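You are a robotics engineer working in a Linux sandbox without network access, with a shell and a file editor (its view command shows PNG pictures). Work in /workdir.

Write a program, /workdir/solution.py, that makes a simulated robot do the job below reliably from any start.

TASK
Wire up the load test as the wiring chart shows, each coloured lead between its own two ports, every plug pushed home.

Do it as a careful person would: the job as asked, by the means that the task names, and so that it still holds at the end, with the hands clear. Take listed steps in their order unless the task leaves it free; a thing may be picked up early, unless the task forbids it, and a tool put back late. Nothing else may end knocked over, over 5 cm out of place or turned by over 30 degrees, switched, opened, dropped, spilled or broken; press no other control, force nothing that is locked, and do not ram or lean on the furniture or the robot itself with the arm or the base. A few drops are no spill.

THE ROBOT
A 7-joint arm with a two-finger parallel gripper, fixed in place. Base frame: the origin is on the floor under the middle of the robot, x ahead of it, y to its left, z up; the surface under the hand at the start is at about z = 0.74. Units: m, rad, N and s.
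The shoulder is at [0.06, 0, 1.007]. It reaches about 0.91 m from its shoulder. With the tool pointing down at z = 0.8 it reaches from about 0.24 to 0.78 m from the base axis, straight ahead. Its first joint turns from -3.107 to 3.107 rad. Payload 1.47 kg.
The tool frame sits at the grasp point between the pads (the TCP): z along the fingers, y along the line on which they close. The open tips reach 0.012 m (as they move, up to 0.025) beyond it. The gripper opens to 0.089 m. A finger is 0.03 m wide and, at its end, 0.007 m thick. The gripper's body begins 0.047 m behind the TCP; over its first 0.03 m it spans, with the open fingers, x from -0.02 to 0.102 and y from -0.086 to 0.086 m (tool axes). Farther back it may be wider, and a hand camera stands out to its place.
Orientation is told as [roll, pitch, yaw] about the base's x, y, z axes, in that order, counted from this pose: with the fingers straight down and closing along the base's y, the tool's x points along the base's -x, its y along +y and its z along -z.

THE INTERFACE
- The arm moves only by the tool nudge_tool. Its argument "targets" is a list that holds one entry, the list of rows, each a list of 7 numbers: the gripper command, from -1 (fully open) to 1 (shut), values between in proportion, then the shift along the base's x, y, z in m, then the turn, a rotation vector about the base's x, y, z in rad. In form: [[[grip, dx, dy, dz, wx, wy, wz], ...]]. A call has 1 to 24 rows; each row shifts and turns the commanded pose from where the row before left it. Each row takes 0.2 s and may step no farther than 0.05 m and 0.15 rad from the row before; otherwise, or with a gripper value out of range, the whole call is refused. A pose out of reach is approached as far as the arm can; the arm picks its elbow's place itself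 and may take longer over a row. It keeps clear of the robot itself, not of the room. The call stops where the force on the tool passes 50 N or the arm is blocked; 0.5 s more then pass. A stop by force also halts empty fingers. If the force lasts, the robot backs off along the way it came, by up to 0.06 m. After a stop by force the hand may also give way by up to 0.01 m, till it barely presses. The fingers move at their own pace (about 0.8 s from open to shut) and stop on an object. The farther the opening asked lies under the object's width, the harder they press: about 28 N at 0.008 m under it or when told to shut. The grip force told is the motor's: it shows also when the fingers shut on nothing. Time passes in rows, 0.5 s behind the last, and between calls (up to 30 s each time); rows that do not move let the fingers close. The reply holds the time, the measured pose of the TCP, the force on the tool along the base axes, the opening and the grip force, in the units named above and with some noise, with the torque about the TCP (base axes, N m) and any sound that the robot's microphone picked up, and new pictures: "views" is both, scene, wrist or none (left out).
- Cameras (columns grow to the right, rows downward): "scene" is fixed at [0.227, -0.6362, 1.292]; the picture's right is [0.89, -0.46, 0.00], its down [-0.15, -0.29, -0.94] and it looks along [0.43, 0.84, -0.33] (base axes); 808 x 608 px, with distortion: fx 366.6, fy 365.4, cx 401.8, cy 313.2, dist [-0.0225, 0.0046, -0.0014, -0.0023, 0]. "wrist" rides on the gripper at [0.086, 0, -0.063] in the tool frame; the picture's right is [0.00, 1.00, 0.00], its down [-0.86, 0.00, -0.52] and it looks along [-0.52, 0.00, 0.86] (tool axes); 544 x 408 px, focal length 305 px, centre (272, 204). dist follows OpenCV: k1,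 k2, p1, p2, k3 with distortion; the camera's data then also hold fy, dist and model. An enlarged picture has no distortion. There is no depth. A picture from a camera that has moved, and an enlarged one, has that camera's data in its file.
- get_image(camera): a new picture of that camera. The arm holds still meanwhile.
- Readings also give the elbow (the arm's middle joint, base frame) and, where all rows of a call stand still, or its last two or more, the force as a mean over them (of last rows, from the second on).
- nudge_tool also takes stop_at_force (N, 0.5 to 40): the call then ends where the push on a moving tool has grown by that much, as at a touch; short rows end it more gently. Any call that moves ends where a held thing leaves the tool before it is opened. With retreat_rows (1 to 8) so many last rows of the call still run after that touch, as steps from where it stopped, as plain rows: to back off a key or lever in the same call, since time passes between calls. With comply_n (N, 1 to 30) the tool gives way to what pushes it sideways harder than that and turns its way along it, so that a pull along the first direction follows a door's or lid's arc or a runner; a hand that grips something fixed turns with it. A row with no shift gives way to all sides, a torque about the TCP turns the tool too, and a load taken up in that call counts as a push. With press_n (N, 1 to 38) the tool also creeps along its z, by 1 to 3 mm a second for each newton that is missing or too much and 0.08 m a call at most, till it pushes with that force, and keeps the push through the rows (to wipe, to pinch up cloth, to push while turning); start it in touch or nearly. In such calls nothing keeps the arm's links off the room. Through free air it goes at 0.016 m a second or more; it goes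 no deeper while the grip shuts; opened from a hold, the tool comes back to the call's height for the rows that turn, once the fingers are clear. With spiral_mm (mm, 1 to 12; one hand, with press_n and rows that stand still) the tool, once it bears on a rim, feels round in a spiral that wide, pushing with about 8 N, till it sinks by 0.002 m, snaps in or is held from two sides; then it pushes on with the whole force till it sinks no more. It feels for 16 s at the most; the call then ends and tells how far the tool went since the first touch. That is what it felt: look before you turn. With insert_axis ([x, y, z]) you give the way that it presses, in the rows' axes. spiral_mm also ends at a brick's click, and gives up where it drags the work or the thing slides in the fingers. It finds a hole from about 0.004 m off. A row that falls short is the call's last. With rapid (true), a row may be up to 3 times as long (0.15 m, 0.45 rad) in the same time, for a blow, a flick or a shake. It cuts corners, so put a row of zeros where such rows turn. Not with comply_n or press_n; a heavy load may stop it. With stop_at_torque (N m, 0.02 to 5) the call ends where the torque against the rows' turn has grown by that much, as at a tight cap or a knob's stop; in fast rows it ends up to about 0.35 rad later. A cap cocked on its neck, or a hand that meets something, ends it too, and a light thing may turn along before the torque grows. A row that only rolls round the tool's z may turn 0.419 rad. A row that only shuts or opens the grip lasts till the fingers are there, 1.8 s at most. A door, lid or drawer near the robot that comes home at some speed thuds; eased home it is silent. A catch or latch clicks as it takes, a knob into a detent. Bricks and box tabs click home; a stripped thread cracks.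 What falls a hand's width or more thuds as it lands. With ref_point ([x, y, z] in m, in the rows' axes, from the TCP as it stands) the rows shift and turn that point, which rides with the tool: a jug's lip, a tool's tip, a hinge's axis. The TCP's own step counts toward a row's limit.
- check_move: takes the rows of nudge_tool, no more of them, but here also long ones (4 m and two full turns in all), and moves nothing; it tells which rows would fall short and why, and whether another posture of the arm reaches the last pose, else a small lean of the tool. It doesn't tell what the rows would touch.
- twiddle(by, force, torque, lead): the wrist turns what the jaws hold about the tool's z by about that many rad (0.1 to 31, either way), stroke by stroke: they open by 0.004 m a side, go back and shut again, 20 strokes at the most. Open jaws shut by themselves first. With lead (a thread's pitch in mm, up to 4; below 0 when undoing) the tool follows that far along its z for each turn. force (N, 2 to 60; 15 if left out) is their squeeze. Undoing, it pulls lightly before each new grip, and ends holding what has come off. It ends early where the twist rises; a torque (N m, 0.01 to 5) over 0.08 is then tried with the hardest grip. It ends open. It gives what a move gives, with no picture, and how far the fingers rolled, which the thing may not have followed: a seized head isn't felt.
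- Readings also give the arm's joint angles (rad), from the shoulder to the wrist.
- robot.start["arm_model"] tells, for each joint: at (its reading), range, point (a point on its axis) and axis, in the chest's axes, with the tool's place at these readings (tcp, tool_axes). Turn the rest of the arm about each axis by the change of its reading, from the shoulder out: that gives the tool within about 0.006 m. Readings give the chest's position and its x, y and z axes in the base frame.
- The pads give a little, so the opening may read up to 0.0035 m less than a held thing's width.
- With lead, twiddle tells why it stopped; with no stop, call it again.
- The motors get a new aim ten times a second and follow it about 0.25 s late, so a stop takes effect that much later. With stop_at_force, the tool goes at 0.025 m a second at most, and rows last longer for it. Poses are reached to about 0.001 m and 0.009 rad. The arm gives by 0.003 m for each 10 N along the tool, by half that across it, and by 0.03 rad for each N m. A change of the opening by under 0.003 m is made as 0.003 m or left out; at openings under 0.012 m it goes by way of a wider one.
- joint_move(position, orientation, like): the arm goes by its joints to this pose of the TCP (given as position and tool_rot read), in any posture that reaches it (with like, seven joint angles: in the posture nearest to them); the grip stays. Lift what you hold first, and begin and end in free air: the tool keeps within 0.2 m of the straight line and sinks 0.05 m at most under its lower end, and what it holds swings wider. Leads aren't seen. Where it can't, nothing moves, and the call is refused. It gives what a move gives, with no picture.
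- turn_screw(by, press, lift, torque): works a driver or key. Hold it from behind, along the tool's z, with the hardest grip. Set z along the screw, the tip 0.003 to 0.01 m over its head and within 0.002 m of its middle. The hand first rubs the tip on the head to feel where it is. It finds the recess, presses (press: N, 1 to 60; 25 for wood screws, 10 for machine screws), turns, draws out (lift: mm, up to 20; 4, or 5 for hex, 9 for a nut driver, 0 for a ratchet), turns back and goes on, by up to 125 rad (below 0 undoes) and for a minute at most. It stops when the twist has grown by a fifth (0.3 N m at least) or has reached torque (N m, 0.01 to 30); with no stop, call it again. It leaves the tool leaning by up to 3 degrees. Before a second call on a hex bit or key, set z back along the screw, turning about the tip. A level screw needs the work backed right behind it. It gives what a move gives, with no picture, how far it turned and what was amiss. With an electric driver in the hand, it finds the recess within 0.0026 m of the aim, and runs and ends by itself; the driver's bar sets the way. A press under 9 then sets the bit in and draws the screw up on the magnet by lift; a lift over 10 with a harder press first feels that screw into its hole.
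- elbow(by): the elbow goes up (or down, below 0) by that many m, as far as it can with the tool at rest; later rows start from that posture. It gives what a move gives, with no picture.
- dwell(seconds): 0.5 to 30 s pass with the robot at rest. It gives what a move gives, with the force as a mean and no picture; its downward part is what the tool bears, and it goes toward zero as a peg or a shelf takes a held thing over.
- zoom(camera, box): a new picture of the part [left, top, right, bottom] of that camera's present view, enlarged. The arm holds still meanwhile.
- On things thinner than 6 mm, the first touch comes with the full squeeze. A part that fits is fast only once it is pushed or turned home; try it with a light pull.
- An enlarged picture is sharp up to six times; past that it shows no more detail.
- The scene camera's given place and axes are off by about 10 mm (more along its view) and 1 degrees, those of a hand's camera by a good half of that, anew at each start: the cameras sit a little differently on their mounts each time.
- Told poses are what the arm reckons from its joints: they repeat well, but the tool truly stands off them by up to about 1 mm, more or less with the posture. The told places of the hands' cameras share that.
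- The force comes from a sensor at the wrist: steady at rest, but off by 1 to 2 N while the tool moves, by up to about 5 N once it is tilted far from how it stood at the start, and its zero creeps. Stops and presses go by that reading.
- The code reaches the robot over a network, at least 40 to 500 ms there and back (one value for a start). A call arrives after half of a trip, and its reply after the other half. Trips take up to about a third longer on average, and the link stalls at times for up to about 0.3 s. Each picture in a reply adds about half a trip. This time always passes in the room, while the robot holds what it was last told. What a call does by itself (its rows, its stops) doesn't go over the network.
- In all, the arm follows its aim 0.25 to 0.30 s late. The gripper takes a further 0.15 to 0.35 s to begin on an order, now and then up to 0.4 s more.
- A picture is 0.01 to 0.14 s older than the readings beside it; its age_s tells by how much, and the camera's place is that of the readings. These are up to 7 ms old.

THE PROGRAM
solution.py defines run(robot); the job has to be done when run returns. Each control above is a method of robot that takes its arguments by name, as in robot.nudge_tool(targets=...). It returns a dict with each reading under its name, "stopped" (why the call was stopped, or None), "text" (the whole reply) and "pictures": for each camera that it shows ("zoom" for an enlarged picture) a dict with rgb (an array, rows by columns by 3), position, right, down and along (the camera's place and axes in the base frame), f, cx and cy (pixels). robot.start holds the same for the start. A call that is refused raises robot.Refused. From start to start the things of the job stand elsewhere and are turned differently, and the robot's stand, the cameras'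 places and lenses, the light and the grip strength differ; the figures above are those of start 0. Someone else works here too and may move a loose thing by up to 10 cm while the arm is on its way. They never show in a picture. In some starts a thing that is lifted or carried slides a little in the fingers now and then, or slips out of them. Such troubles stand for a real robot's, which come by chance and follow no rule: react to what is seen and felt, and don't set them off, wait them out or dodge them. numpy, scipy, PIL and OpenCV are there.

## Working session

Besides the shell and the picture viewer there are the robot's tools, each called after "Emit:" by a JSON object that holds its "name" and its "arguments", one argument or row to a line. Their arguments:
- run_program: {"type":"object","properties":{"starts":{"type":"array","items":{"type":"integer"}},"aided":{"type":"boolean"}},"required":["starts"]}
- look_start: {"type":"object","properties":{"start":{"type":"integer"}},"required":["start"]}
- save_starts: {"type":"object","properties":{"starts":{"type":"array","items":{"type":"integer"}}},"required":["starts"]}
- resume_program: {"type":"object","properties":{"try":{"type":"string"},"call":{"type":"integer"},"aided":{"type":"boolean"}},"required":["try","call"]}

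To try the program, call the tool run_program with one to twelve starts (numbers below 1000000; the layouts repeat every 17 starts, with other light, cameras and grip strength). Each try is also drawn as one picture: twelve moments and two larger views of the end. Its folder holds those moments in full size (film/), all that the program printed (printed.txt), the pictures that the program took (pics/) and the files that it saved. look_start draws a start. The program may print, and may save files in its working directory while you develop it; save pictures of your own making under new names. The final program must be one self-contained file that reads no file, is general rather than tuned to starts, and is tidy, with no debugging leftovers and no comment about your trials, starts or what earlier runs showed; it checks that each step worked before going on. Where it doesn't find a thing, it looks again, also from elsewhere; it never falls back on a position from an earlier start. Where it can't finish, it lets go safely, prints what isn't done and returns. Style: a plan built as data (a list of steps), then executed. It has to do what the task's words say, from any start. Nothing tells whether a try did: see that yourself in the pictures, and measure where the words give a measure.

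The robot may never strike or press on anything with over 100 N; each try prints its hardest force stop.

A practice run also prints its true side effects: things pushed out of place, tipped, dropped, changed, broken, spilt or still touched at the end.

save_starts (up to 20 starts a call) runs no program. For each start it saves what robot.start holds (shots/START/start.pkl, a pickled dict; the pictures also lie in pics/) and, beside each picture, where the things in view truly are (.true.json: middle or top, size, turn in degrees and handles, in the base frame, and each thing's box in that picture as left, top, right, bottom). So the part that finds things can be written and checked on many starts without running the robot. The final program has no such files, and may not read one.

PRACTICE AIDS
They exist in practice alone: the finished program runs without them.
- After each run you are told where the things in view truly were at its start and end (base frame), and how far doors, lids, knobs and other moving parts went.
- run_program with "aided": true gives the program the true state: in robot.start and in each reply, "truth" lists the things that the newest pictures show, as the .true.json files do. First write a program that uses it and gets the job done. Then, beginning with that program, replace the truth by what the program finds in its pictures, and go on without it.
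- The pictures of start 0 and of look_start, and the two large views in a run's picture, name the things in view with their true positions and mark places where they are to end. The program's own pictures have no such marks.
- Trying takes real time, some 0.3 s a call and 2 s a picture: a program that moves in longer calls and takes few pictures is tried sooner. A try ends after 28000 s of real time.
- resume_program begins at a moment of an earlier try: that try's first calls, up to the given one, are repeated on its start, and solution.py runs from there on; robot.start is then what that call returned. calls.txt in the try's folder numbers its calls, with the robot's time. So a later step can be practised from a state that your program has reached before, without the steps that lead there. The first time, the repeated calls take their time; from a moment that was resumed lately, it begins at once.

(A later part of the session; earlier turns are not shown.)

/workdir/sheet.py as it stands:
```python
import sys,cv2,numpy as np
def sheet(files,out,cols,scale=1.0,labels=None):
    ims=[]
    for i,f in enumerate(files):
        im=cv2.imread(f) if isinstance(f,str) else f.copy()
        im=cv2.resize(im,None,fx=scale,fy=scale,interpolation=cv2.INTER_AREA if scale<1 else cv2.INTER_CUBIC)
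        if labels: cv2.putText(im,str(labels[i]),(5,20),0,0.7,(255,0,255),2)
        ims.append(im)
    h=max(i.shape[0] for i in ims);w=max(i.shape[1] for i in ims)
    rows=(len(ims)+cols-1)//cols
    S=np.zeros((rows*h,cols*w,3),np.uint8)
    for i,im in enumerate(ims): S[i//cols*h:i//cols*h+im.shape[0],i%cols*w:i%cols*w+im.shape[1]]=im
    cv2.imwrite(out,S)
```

View /workdir/v/a.png

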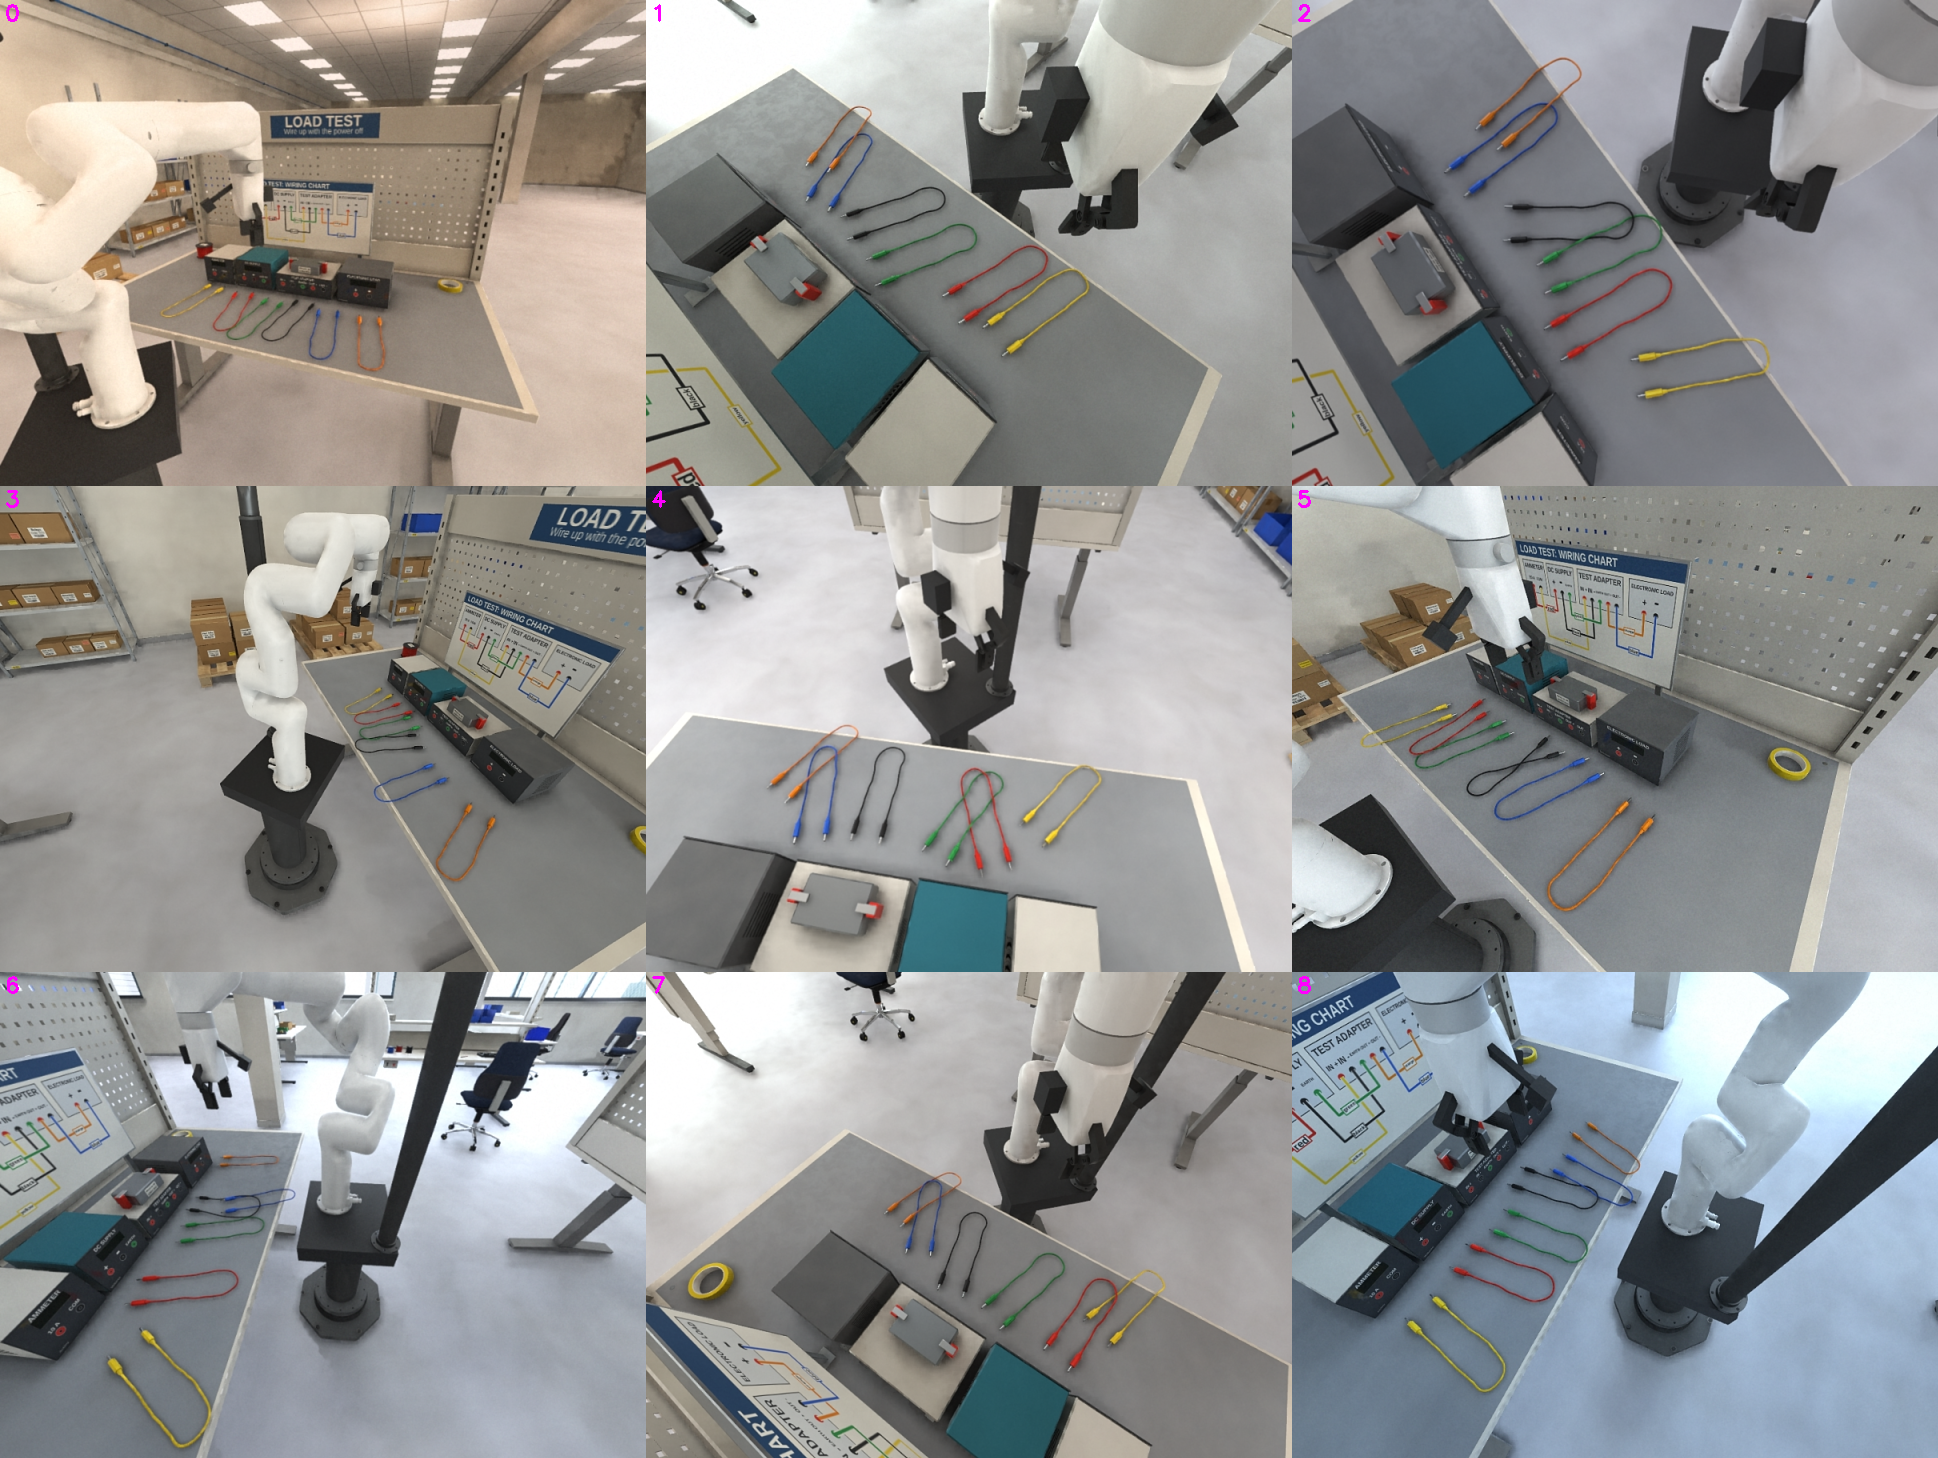

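View /workdir/v/b.png

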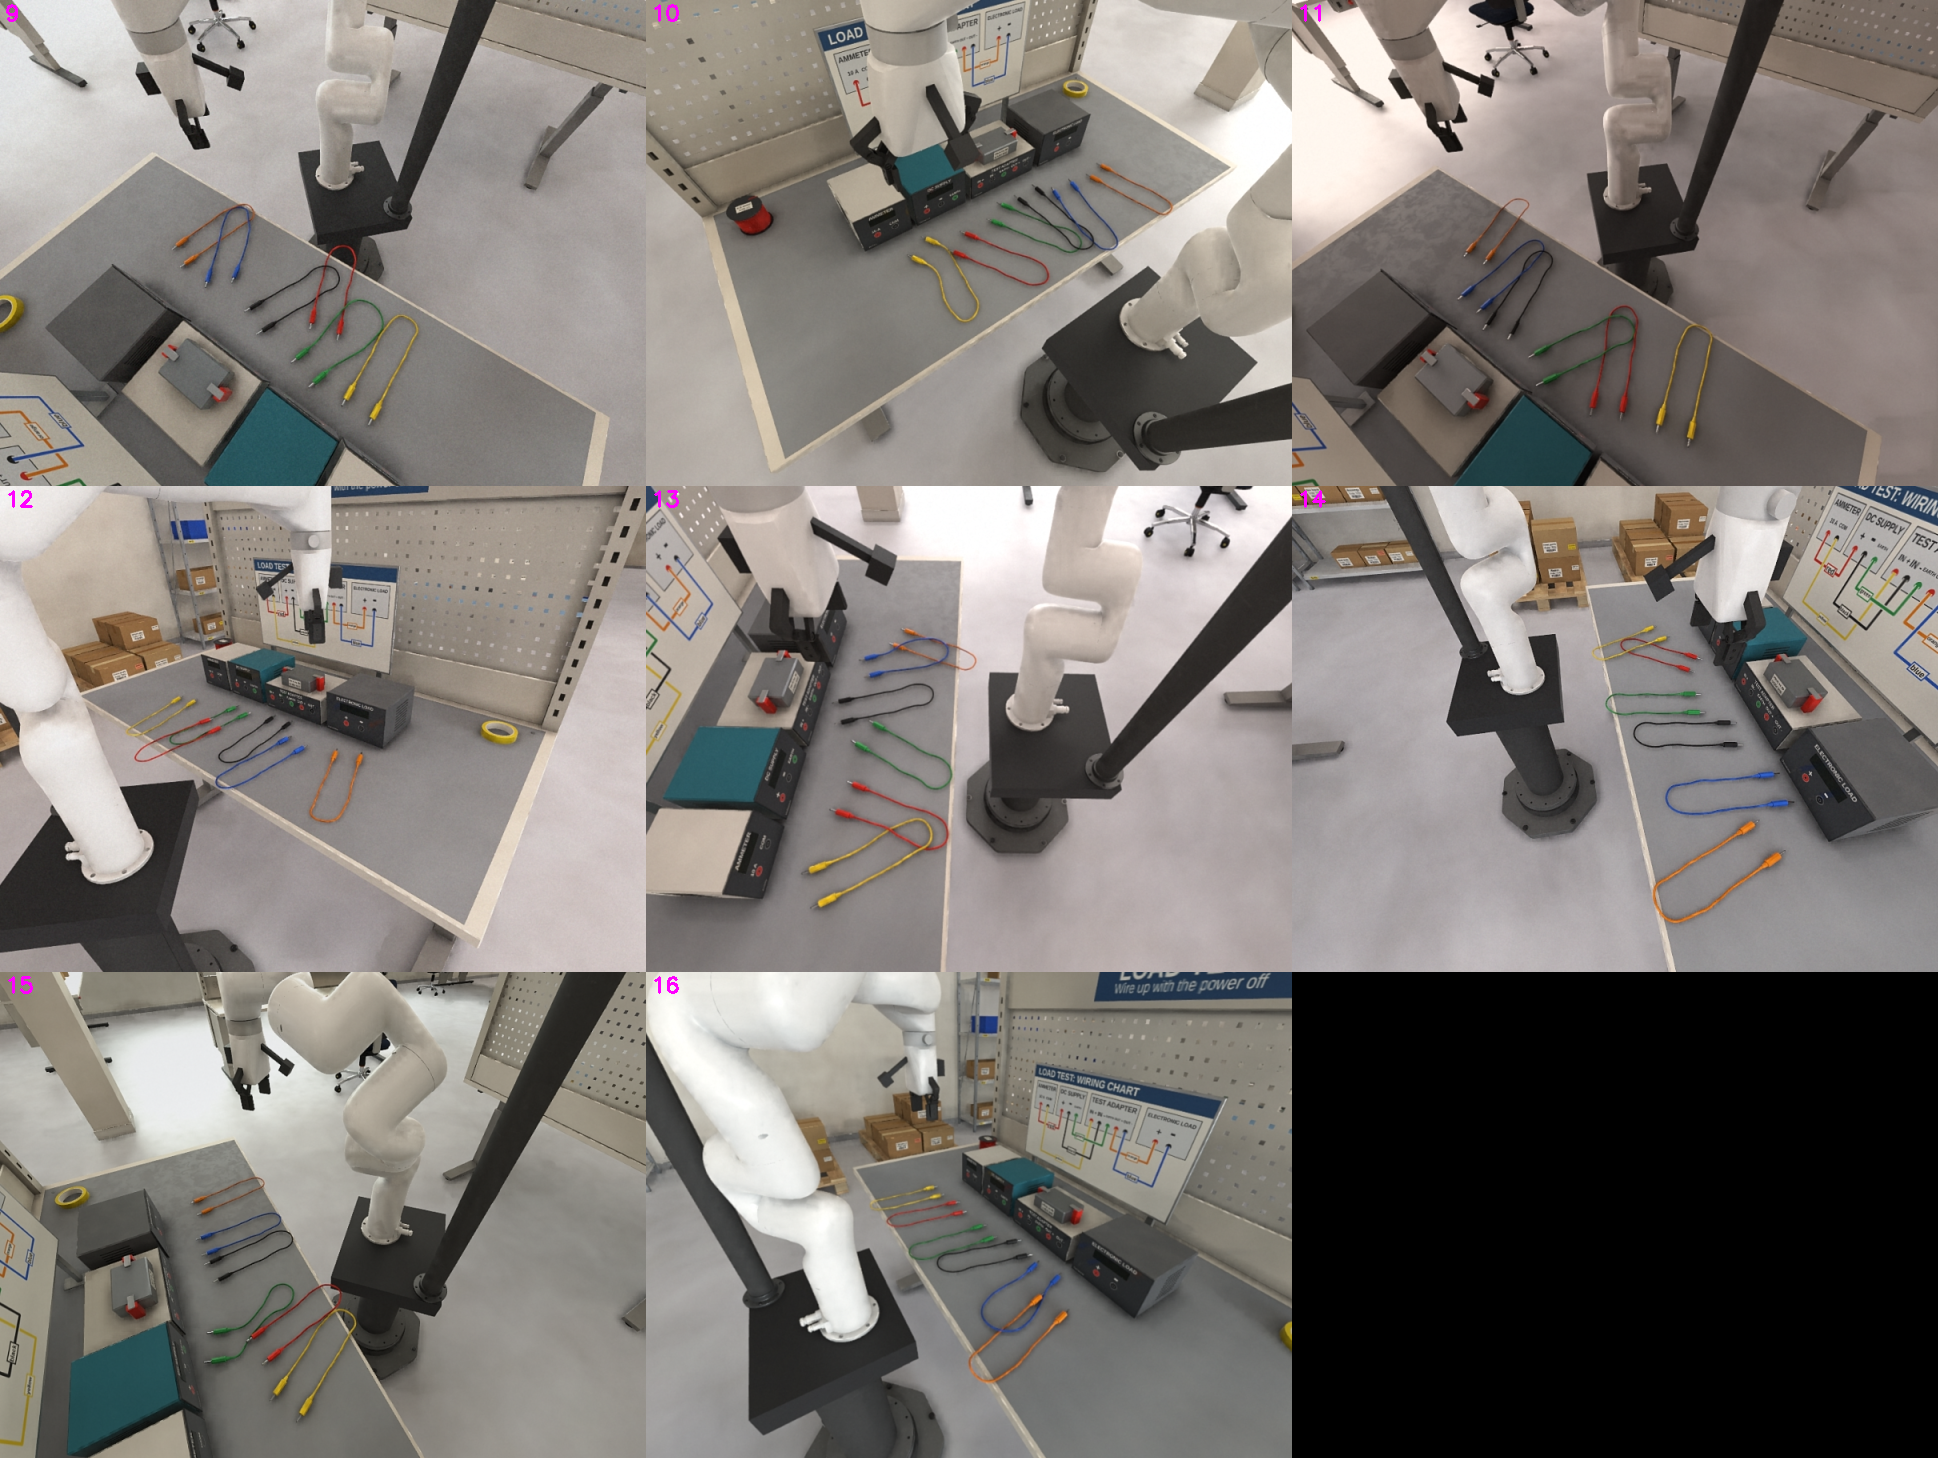

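View /workdir/v/c.png

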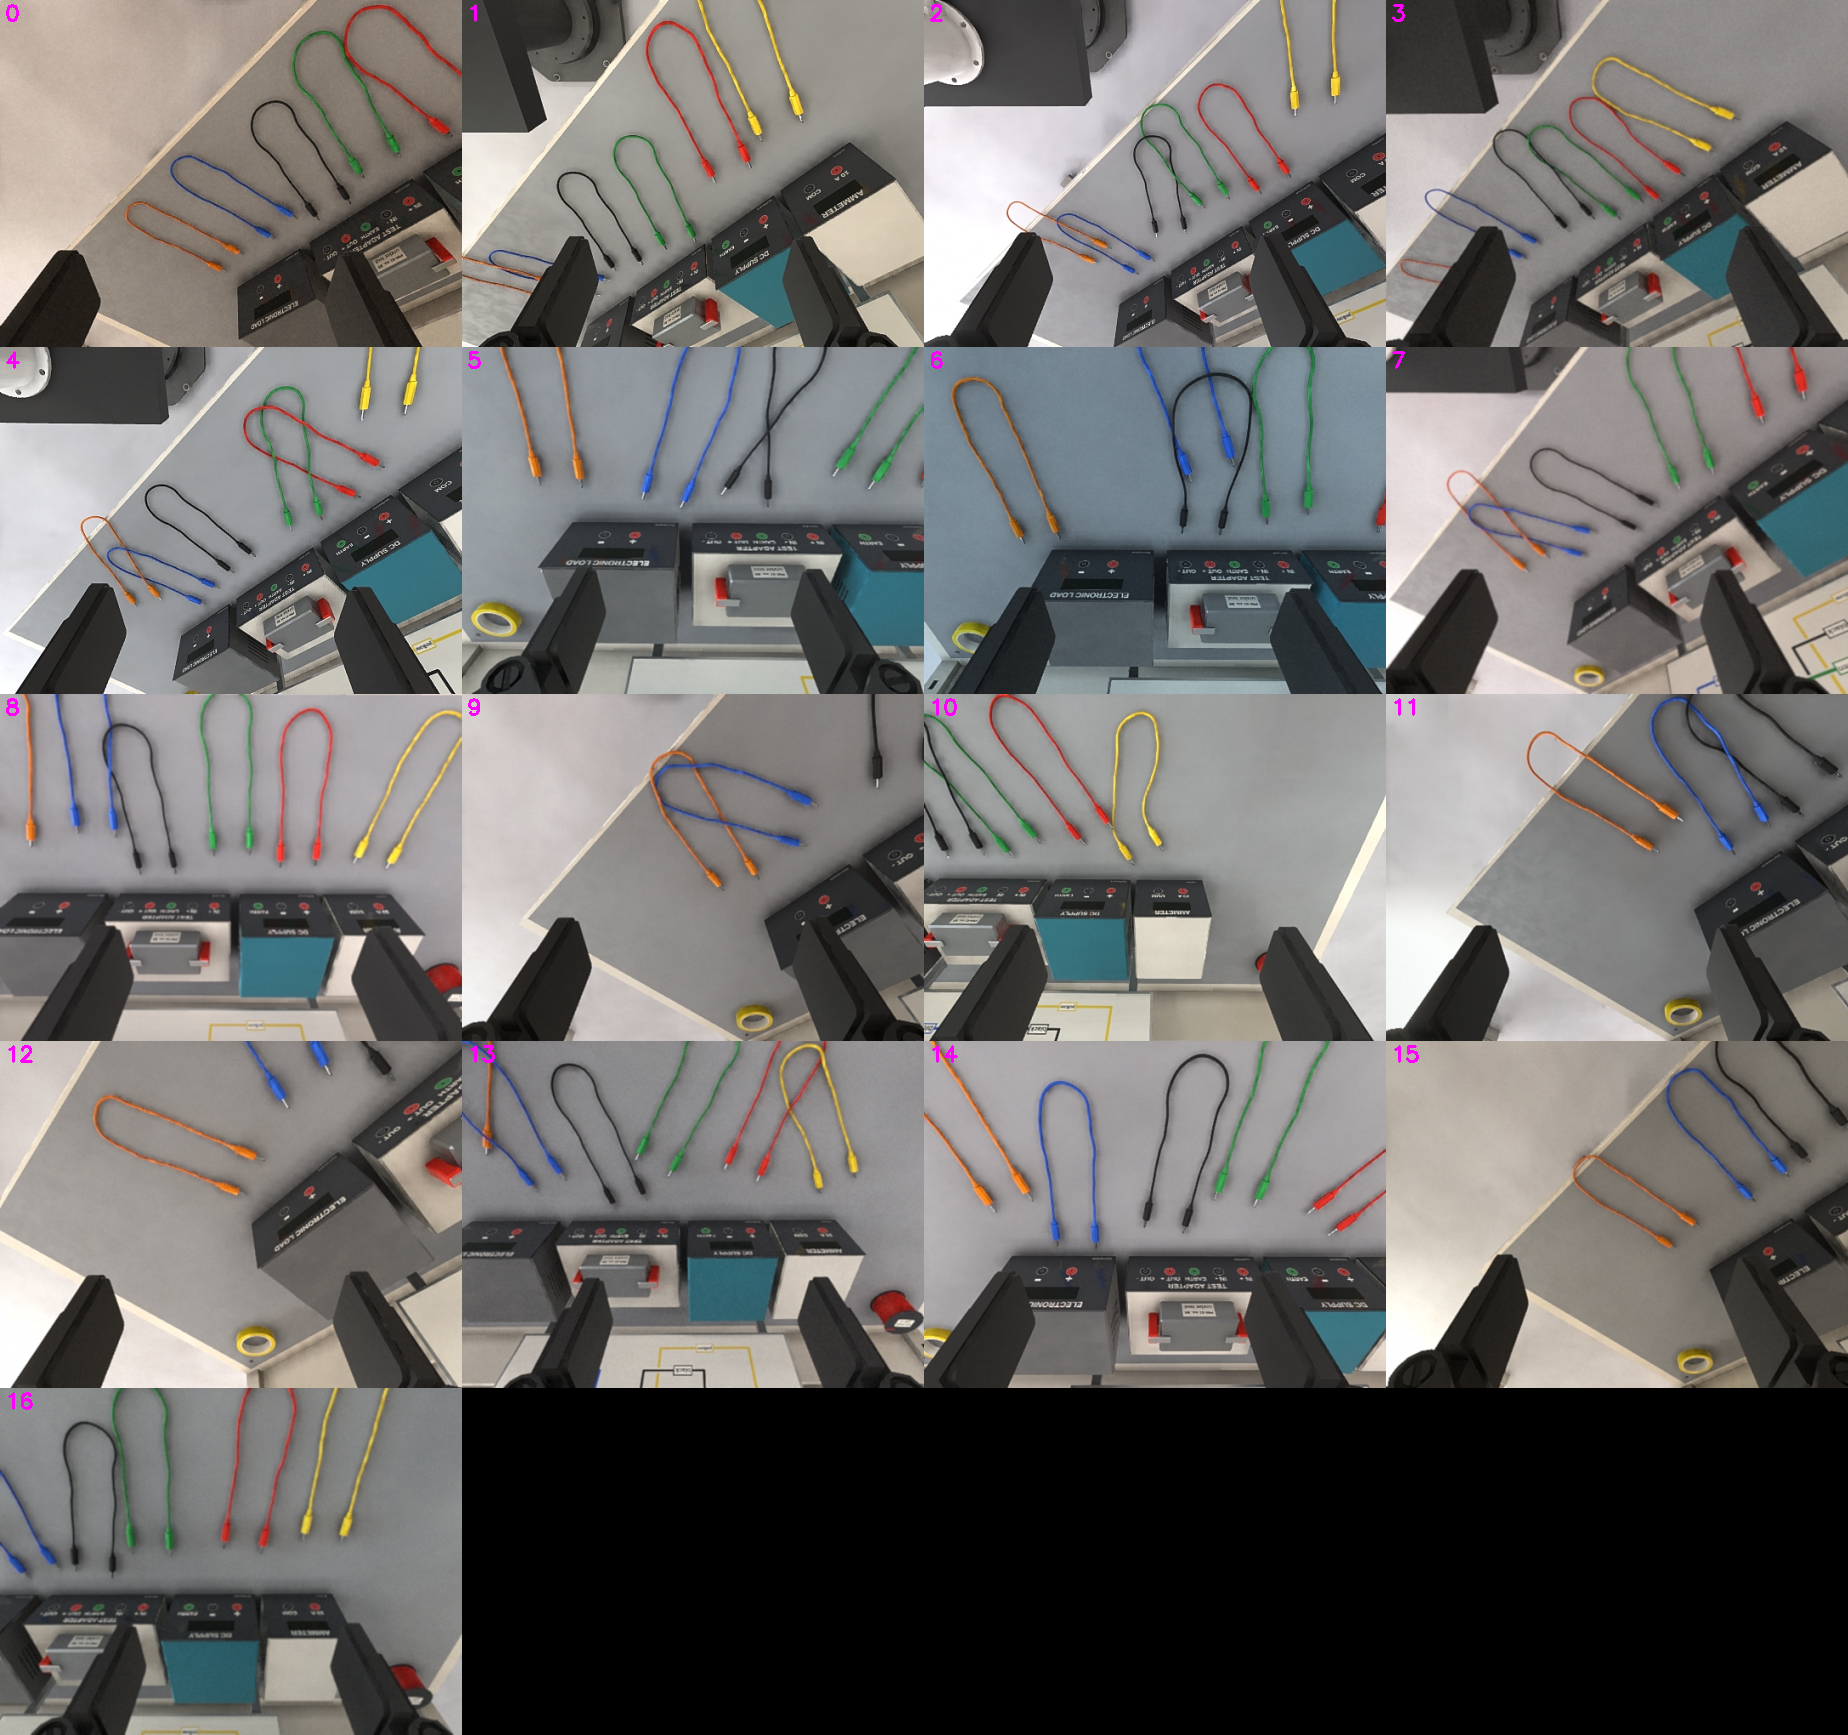

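```bash
cd /workdir; python3 -c "
import pickle,json
for i in range(17):
    s=pickle.load(open(f'shots/{i}/start.pkl','rb'))
    p=s['pictures']
    print(i,s['position'],s['tool_rot'],s['joint angles'],s['chest position'],p['scene']['position'],p['scene']['f'],p['wrist']['f'],p['wrist'].get('dist'),p['wrist']['rgb'].shape,s['arm_model']['point'][0], (p['wrist']['position']-s['position']).round(4))
for i in range(17):
    t={}
    for c in ('scene','wrist'):
        for x in json.load(open(f'shots/{i}/pics/000_{c}.true.json'))['things']:
            t[(x['name'],tuple(x['centre']))]=x
    print(i,[(k[0][:3],k[1],x['yaw']) for k,x in t.items() if 'plug' in k[0]], set(k[0] for k in t if 'plug' not in k[0] and 'lead' not in k[0]))
"
```

```text
0 [0.3905, 0.0312, 1.0976] [0.0, 0.0, 0.0] [1.321, -0.824, -0.757, 2.087, -0.532, 1.702, -2.466] [0.0, 0.0002, 1.007] [ 0.227  -0.6362  1.292 ] 366.6 305.0 None (408, 544, 3) [0.06, 0.0, 0.0] [-0.0864  0.0009  0.0646]
1 [0.0943, 0.4862, 1.0733] [0.0, 0.0, 0.0] [1.496, 0.03, 0.003, 1.702, 0.0, 1.41, -1.642] [-0.0001, 0.0002, 1.0069] [0.2195 0.6442 1.2834] 314.0 305.0 None (408, 544, 3) [0.06, 0.0, 0.0] [-0.086  -0.0008  0.0645]
2 [0.1131, 0.3455, 1.1452] [0.0, 0.0, 0.0] [1.415, -0.396, 0.002, 1.918, 0.002, 1.62, -1.724] [-0.0001, 0.0001, 1.007] [0.2204 0.498  1.4424] 434.1 305.0 None (408, 544, 3) [0.06, 0.0, 0.0] [-0.0863  0.0006  0.0647]
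3 [0.0974, 0.4522, 1.1264] [0.0, 0.0, 0.002] [1.484, -0.063, 0.005, 1.655, 0.0, 1.552, -1.655] [-0.0001, -0.0001, 1.0072] [ 0.3951 -0.4896  1.4475] 340.3 305.0 None (408, 544, 3) [0.06, 0.0, 0.0] [-0.0865  0.0005  0.0642]
4 [0.1603, 0.3373, 1.139] [0.0, 0.0, -0.002] [1.253, -0.393, 0.021, 1.932, 0.009, 1.602, -1.868] [-0.0, -0.0, 1.007] [0.395  0.643  1.4449] 362.7 305.0 None (408, 544, 3) [0.06, 0.0, 0.0] [-0.0855 -0.0001  0.0647]
5 [0.4506, -0.1048, 1.0655] [0.002, 0.0, 0.0] [-0.742, -0.279, 0.414, 2.019, 0.115, 1.381, 2.777] [-0.0, -0.0, 1.007] [ 0.2288 -0.4934  1.287 ] 343.3 305.0 None (408, 544, 3) [0.06, 0.0, 0.0] [-0.0868 -0.0001  0.0645]
6 [0.3905, -0.0275, 1.0723] [-0.002, 0.003, -0.003] [1.159, -0.866, -0.787, 2.161, -0.572, 1.662, -2.613] [0.0001, 0.0001, 1.007] [0.0509 0.6397 1.2864] 287.9 305.0 None (408, 544, 3) [0.06, 0.0, 0.0] [-0.0863  0.0012  0.0648]
7 [0.1983, 0.3726, 1.146] [-0.002, 0.002, 0.0] [1.175, -0.239, 0.033, 1.777, 0.009, 1.604, -1.934] [0.0, 0.0001, 1.0071] [0.3984 0.6425 1.4443] 339.3 305.0 None (408, 544, 3) [0.06, 0.0, 0.0] [-0.087   0.0004  0.0643]
8 [0.359, 0.2276, 1.1244] [0.0, 0.0, 0.0] [0.857, -0.332, -0.162, 1.92, -0.052, 1.55, -2.438] [0.0, -0.0001, 1.007] [0.0533 0.493  1.4444] 379.3 305.0 None (408, 544, 3) [0.06, 0.0, 0.0] [-0.0858 -0.0002  0.0643]
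9 [0.3717, 0.1232, 1.0813] [0.0, 0.0, 0.002] [1.222, -0.628, -0.6, 2.155, -0.339, 1.529, -2.41] [0.0, 0.0, 1.0071] [0.2187 0.6431 1.444 ] 349.8 305.0 None (408, 544, 3) [0.06, 0.0, 0.0] [-0.0867  0.0002  0.0642]
10 [0.3771, 0.3528, 1.1505] [0.0, 0.0, 0.0] [0.836, 0.031, 0.003, 1.477, 0.0, 1.634, -2.302] [-0.0002, 0.0001, 1.0071] [0.0572 0.4953 1.4449] 408.6 305.0 None (408, 544, 3) [0.06, 0.0, 0.0] [-0.0865 -0.0002  0.0641]
11 [0.4363, 0.075, 1.09] [0.0, 0.0, 0.0] [1.499, -0.67, -0.913, 1.979, -0.513, 1.607, -2.456] [-0.0001, -0.0, 1.0069] [0.2185 0.6422 1.4445] 353.6 305.0 None (408, 544, 3) [0.06, 0.0, 0.0] [-0.0866 -0.0005  0.0643]
12 [0.4783, 0.2301, 1.0896] [0.0, -0.002, 0.0] [0.501, -0.002, 0.002, 1.691, 0.0, 1.45, -2.639] [-0.0002, 0.0, 1.0071] [ 0.4015 -0.4874  1.2892] 432.3 305.0 None (408, 544, 3) [0.06, 0.0, 0.0] [-0.0869 -0.0006  0.0645]
13 [0.404, 0.1555, 1.1461] [-0.002, -0.002, -0.004] [1.384, -0.442, -0.703, 1.826, -0.283, 1.658, -2.435] [-0.0002, -0.0002, 1.007] [0.2201 0.4922 1.4445] 401.0 305.0 None (408, 544, 3) [0.06, 0.0, 0.0] [-0.0868  0.001   0.0645]
14 [0.4245, -0.3238, 1.056] [0.0, 0.0, 0.0] [-0.672, 0.028, -0.054, 1.754, 0.002, 1.361, 2.414] [-0.0, -0.0002, 1.007] [ 0.2216 -0.6411  1.2852] 346.6 305.0 None (408, 544, 3) [0.06, 0.0, 0.0] [-0.0864 -0.0006  0.0642]
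15 [0.4439, -0.033, 1.1019] [0.0, 0.0, 0.0] [-1.56, -0.791, 0.946, 1.92, 0.621, 1.721, 2.461] [0.0001, -0.0003, 1.0069] [0.0531 0.6403 1.4462] 367.6 305.0 None (408, 544, 3) [0.06, 0.0, 0.0] [-0.0865 -0.0004  0.0641]
16 [0.3794, 0.261, 1.0875] [0.0, 0.0, 0.0] [0.717, -0.222, -0.028, 1.93, -0.007, 1.433, -2.45] [-0.0002, -0.0, 1.0071] [ 0.0562 -0.4893  1.2887] 373.4 305.0 None (408, 544, 3) [0.06, 0.0, 0.0] [-0.0856  0.0002  0.0638]
0 [('red', (0.398, 0.419, 0.746), -31.0), ('red', (0.456, 0.383, 0.746), -31.0), ('yel', (0.313, 0.545, 0.746), -53.0), ('yel', (0.354, 0.491, 0.746), -53.0), ('bla', (0.59, 0.255, 0.746), -52.0), ('bla', (0.631, 0.201, 0.746), -52.0), ('gre', (0.488, 0.317, 0.746), -50.0), ('gre', (0.532, 0.264, 0.746), -50.0), ('ora', (0.739, 0.047, 0.746), -35.0), ('ora', (0.795, 0.008, 0.746), -35.0)] set()
1 [('red', (0.201, 0.577, 0.746), -63.0), ('red', (0.231, 0.517, 0.746), -63.0), ('yel', (0.117, 0.649, 0.746), -61.0), ('yel', (0.15, 0.59, 0.746), -61.0), ('bla', (0.452, 0.365, 0.746), -71.0), ('bla', (0.474, 0.301, 0.746), -71.0), ('gre', (0.379, 0.485, 0.746), -70.0), ('gre', (0.403, 0.421, 0.746), -70.0), ('ora', (0.538, 0.144, 0.746), -27.0), ('ora', (0.601, 0.118, 0.746), -24.0)] set()
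2 [('red', (0.29, 0.61, 0.746), -51.0), ('red', (0.333, 0.557, 0.746), -51.0), ('yel', (0.13, 0.658, 0.746), -70.0), ('yel', (0.154, 0.594, 0.746), -70.0), ('bla', (0.444, 0.411, 0.746), -77.0), ('bla', (0.455, 0.343, 0.746), -81.0), ('gre', (0.345, 0.493, 0.746), -58.0), ('gre', (0.373, 0.437, 0.747), -49.0), ('ora', (0.509, 0.209, 0.746), -37.0), ('ora', (0.566, 0.171, 0.746), -34.0)] set()
3 [('red', (0.274, 0.561, 0.746), -35.0), ('red', (0.335, 0.524, 0.746), -46.0), ('yel', (0.164, 0.639, 0.746), -21.0), ('yel', (0.225, 0.611, 0.746), -25.0), ('bla', (0.38, 0.382, 0.746), -57.0), ('bla', (0.417, 0.324, 0.746), -60.0), ('gre', (0.337, 0.485, 0.746), -44.0), ('gre', (0.384, 0.436, 0.746), -45.0), ('ora', (0.604, 0.122, 0.746), -17.0), ('ora', (0.669, 0.102, 0.746), -17.0)] set()
4 [('red', (0.22, 0.584, 0.746), -25.0), ('red', (0.281, 0.557, 0.746), -23.0), ('yel', (0.115, 0.613, 0.746), -83.0), ('yel', (0.123, 0.546, 0.746), -83.0), ('bla', (0.421, 0.369, 0.746), -43.0), ('bla', (0.47, 0.323, 0.746), -43.0), ('gre', (0.318, 0.508, 0.747), -66.0), ('gre', (0.343, 0.452, 0.746), -71.0), ('ora', (0.557, 0.15, 0.747), -65.0), ('ora', (0.582, 0.086, 0.746), -70.0)] set()
5 [('red', (0.534, 0.332, 0.746), -81.0), ('red', (0.504, 0.263, 0.746), -86.0), ('yel', (0.45, 0.409, 0.746), -105.0), ('yel', (0.432, 0.343, 0.746), -105.0), ('bla', (0.542, 0.015, 0.747), 98.0), ('bla', (0.525, -0.048, 0.746), 62.0), ('gre', (0.51, 0.188, 0.746), -105.0), ('gre', (0.489, 0.124, 0.746), -108.0), ('ora', (0.509, -0.292, 0.746), -93.0), ('ora', (0.505, -0.36, 0.746), -93.0)] set()
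6 [('red', (0.52, 0.421, 0.746), -77.0), ('red', (0.535, 0.355, 0.746), -78.0), ('yel', (0.483, 0.551, 0.746), -119.0), ('yel', (0.451, 0.491, 0.746), -119.0), ('bla', (0.542, 0.085, 0.746), -93.0), ('bla', (0.539, 0.017, 0.746), -93.0), ('gre', (0.501, 0.22, 0.746), -74.0), ('gre', (0.519, 0.155, 0.746), -74.0), ('ora', (0.551, -0.21, 0.746), -80.0), ('ora', (0.562, -0.277, 0.746), -80.0)] set()
7 [('red', (0.145, 0.672, 0.746), -57.0), ('red', (0.184, 0.616, 0.746), -57.0), ('yel', (0.029, 0.647, 0.746), -65.0), ('yel', (0.061, 0.58, 0.746), -69.0), ('bla', (0.357, 0.443, 0.746), -29.0), ('bla', (0.417, 0.41, 0.746), -29.0), ('gre', (0.273, 0.551, 0.746), -63.0), ('gre', (0.305, 0.491, 0.746), -63.0), ('ora', (0.485, 0.207, 0.747), -52.0), ('ora', (0.528, 0.154, 0.746), -53.0)] set()
8 [('red', (0.507, 0.384, 0.746), -86.0), ('red', (0.512, 0.316, 0.746), -86.0), ('yel', (0.516, 0.532, 0.746), -101.0), ('yel', (0.503, 0.465, 0.746), -101.0), ('bla', (0.528, 0.109, 0.746), -86.0), ('bla', (0.529, 0.041, 0.746), -88.0), ('gre', (0.484, 0.256, 0.746), -88.0), ('gre', (0.486, 0.188, 0.746), -88.0), ('ora', (0.47, -0.143, 0.746), -110.0), ('ora', (0.447, -0.207, 0.746), -110.0)] set()
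9 [('red', (0.159, 0.498, 0.746), -25.0), ('red', (0.221, 0.458, 0.747), -22.0), ('yel', (0.125, 0.693, 0.746), -46.0), ('yel', (0.173, 0.644, 0.746), -46.0), ('bla', (0.337, 0.459, 0.746), -68.0), ('bla', (0.362, 0.396, 0.746), -68.0), ('gre', (0.234, 0.599, 0.746), -62.0), ('gre', (0.265, 0.539, 0.746), -63.0), ('ora', (0.531, 0.23, 0.746), -58.0), ('ora', (0.557, 0.165, 0.746), -52.0)] set()
10 [('red', (0.464, 0.257, 0.746), -60.0), ('red', (0.498, 0.198, 0.746), -60.0), ('yel', (0.509, 0.355, 0.746), -61.0), ('yel', (0.542, 0.295, 0.746), -61.0), ('bla', (0.519, 0.001, 0.746), -80.0), ('bla', (0.524, -0.07, 0.746), -88.0), ('gre', (0.494, 0.112, 0.746), -61.0), ('gre', (0.527, 0.052, 0.746), -63.0), ('ora', (0.467, -0.247, 0.746), -75.0), ('ora', (0.485, -0.313, 0.746), -75.0)] set()
11 [('red', (0.183, 0.613, 0.746), -25.0), ('red', (0.245, 0.592, 0.746), -24.0), ('yel', (0.051, 0.688, 0.746), -32.0), ('yel', (0.109, 0.652, 0.746), -32.0), ('bla', (0.419, 0.395, 0.746), -30.0), ('bla', (0.478, 0.36, 0.746), -34.0), ('gre', (0.34, 0.528, 0.746), -75.0), ('gre', (0.357, 0.461, 0.746), -70.0), ('ora', (0.487, 0.165, 0.746), -32.0), ('ora', (0.545, 0.129, 0.746), -32.0)] set()
12 [('red', (0.15, 0.508, 0.747), -55.0), ('red', (0.19, 0.449, 0.746), -50.0), ('yel', (0.022, 0.684, 0.746), -31.0), ('yel', (0.08, 0.649, 0.746), -31.0), ('bla', (0.352, 0.484, 0.746), -40.0), ('bla', (0.404, 0.44, 0.746), -40.0), ('gre', (0.224, 0.578, 0.746), -52.0), ('gre', (0.267, 0.525, 0.746), -52.0), ('ora', (0.524, 0.26, 0.746), -23.0), ('ora', (0.587, 0.233, 0.746), -23.0)] set()
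13 [('red', (0.489, 0.283, 0.746), -105.0), ('red', (0.466, 0.22, 0.746), -110.0), ('yel', (0.483, 0.455, 0.746), -63.0), ('yel', (0.516, 0.396, 0.746), -67.0), ('bla', (0.529, 0.046, 0.746), -72.0), ('bla', (0.55, -0.019, 0.746), -72.0), ('gre', (0.48, 0.116, 0.746), -119.0), ('gre', (0.447, 0.057, 0.746), -119.0), ('ora', (0.433, -0.221, 0.746), -113.0), ('ora', (0.407, -0.284, 0.746), -113.0)] set()
14 [('red', (0.582, 0.012, 0.746), -128.0), ('red', (0.54, -0.041, 0.746), -128.0), ('yel', (0.487, 0.184, 0.746), -69.0), ('yel', (0.513, 0.118, 0.747), -73.0), ('bla', (0.574, -0.259, 0.746), -100.0), ('bla', (0.562, -0.326, 0.746), -100.0), ('gre', (0.521, -0.145, 0.746), -100.0), ('gre', (0.509, -0.212, 0.746), -100.0), ('ora', (0.513, -0.52, 0.746), -71.0), ('ora', (0.534, -0.585, 0.746), -71.0)] set()
15 [('red', (0.229, 0.461, 0.746), -32.0), ('red', (0.287, 0.425, 0.746), -32.0), ('yel', (0.124, 0.537, 0.746), -15.0), ('yel', (0.19, 0.518, 0.746), -15.0), ('bla', (0.445, 0.309, 0.746), -39.0), ('bla', (0.498, 0.267, 0.746), -39.0), ('gre', (0.345, 0.507, 0.746), -63.0), ('gre', (0.377, 0.447, 0.746), -63.0), ('ora', (0.633, 0.1, 0.746), -35.0), ('ora', (0.688, 0.061, 0.746), -35.0)] set()
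16 [('red', (0.484, 0.313, 0.746), -99.0), ('red', (0.474, 0.246, 0.746), -99.0), ('yel', (0.464, 0.451, 0.746), -94.0), ('yel', (0.46, 0.383, 0.746), -94.0), ('bla', (0.537, 0.032, 0.746), -104.0), ('bla', (0.521, -0.034, 0.746), -104.0), ('gre', (0.489, 0.146, 0.746), -95.0), ('gre', (0.483, 0.078, 0.746), -95.0), ('ora', (0.453, -0.171, 0.746), -78.0), ('ora', (0.468, -0.238, 0.746), -78.0)] set()
```

```bash
cd /workdir; python3 -c "
from sheet import *
a=cv2.imread('shots/16/pics/000_scene.png')[100:330,470:750]
b=cv2.imread('shots/5/pics/000_scene.png')[50:280,260:540]
c=cv2.imread('shots/3/pics/000_scene.png')[110:340,528:808]
d=cv2.imread('shots/0/pics/000_scene.png')[200:430,240:520]
sheet([a,b,c,d],'v/a.png',2,3)
"
```

```text
(no output)
```

View /workdir/v/a.png

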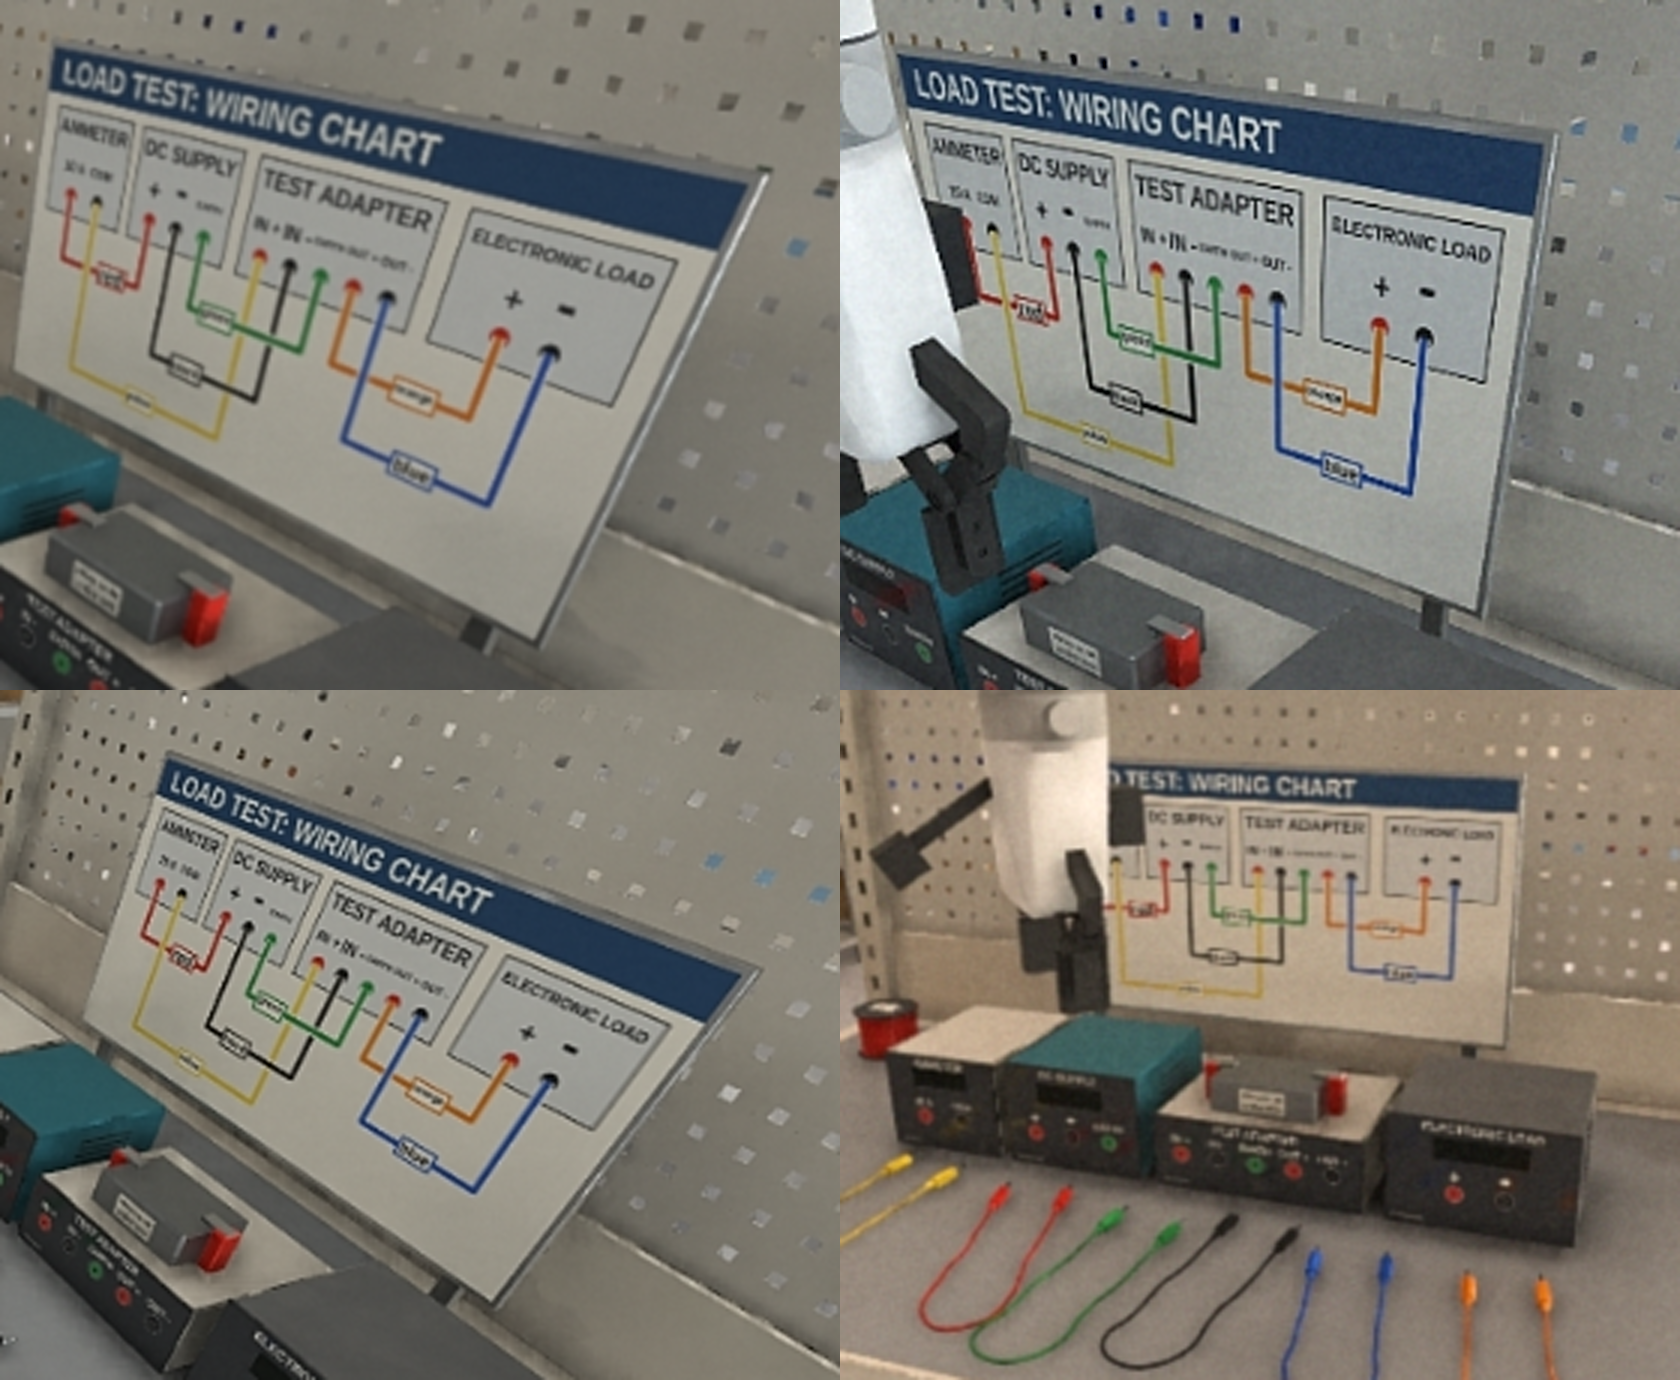

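```bash
cd /workdir; mkdir -p dev; cat > dev/lib0.py <<'E'
import pickle, time
import numpy as np, cv2
from scipy.spatial.transform import Rotation as Rot
R0=np.diag([-1.,1.,-1.])
def rot_of(rpy): return Rot.from_euler('xyz',rpy).as_matrix()@R0
def tool_rot(yaw,tilt): return rot_of([0,-tilt,yaw])
class Arm:
    def __init__(s,robot):
        s.r=robot; s.grip=-1.; s.log=[]; s.take(robot.start,'start')
    def take(s,rep,tag=''):
        s.last=rep; s.p=np.array(rep['position']); s.R=rot_of(rep['tool_rot'])
        s.log.append((tag,rep)); return rep
    def rows(s,p,R,step=.03,turn=.12):
        d=np.array(p)-s.p; w=Rot.from_matrix(R@s.R.T).as_rotvec()
        n=int(max(1,np.ceil(np.linalg.norm(d)/step),np.ceil(np.linalg.norm(w)/turn)))
        return [[s.grip,*(d/n),*(w/n)]]*n
    def move(s,p,R=None,views='none',step=.03,tag='',**k):
        R=s.R if R is None else R
        rows=s.rows(p,R,step)
        rows=[[float(x) for x in r] for r in rows]
        while rows:
            t=time.time()
            rep=s.take(s.r.nudge_tool(targets=[rows[:24]],views=views if len(rows)<=24 else 'none',**k),tag); rows=rows[24:]
            if rep['stopped']: break
        print(tag,'move',np.round(p,4),'->',rep['position'],rep['tool_rot'],'F',rep['contact_force'],rep['opening'],rep['stopped'],rep['clock'],round(time.time()-t,1))
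        return rep
    def setgrip(s,g,views='none',tag=''):
        s.grip=g
        rep=s.take(s.r.nudge_tool(targets=[[[g,0,0,0,0,0,0]]],views=views),tag)
        print('grip',g,rep['opening'],rep['finger_force'],rep['position'],rep['clock']); return rep
    def pic(s,cam='wrist',tag=''):
        rep=s.r.get_image(camera=cam); s.log.append((tag,rep)); return rep
    def zoom(s,box,cam='wrist',tag=''):
        rep=s.r.zoom(camera=cam,box=[int(b) for b in box]); s.log.append((tag,rep)); return rep
    def save(s): pickle.dump(s.log,open('log.pkl','wb'))
def project(pic,P):
    d=np.asarray(P)-pic['position']; z=d@pic['along']
    return np.stack([pic['cx']+pic['f']*(d@pic['right'])/z,pic['cy']+pic['f']*(d@pic['down'])/z],-1)
E
cat dev/lib0.py > solution.py; cat >> solution.py <<'E'
def run(robot):
    a=Arm(robot)
    try:
        print(dir(robot))
        rep=a.move([.47,.261,1.0],tool_rot(0,np.radians(55)),views='both',tag='chart')
        print(rep['text']); print(rep.keys())
        for y in (.39,.26,.08,-.14):
            a.move([.50,y,.87],tool_rot(0,np.radians(30)),views='wrist',tag='panel')
            rep=a.zoom([136,60,408,264],tag='panelz')
        print(rep['text']); print({k:(v if k!='pictures' else {c:{x:(y if x!='rgb' else y.shape) for x,y in p.items()} for c,p in v.items()}) for k,v in rep.items()})
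        a.move([.484,.313,.86],tool_rot(np.radians(-9),0),views='wrist',tag='plug')
        a.move([.484,.313,.79],tool_rot(np.radians(-9),0),views='wrist',tag='plug')
        a.zoom([204,130,340,232])
        a.move([.46,.20,.83],tool_rot(0,0),tag='free')
        for g in (-.5,0,.3,.5,.7,1):
            a.setgrip(g,views='wrist')
        a.move([.44,.20,.78],tool_rot(0,0),tag='free')
        for g in (1,.7,.5,.3,0):
            a.setgrip(g)
            rep=a.move([.44,.20,.75],tool_rot(0,0),tag='touch',step=.002,stop_at_force=3)
            print(rep['text'])
            a.move([.44,.20,.775],tool_rot(0,0),tag='free')
        p=project(robot.start['pictures']['scene'],a.p)
        a.zoom([p[0]-67,p[1]-70,p[0]+67,p[1]+30],cam='scene')
    finally: a.save()
E
```

```text
(no output)
```

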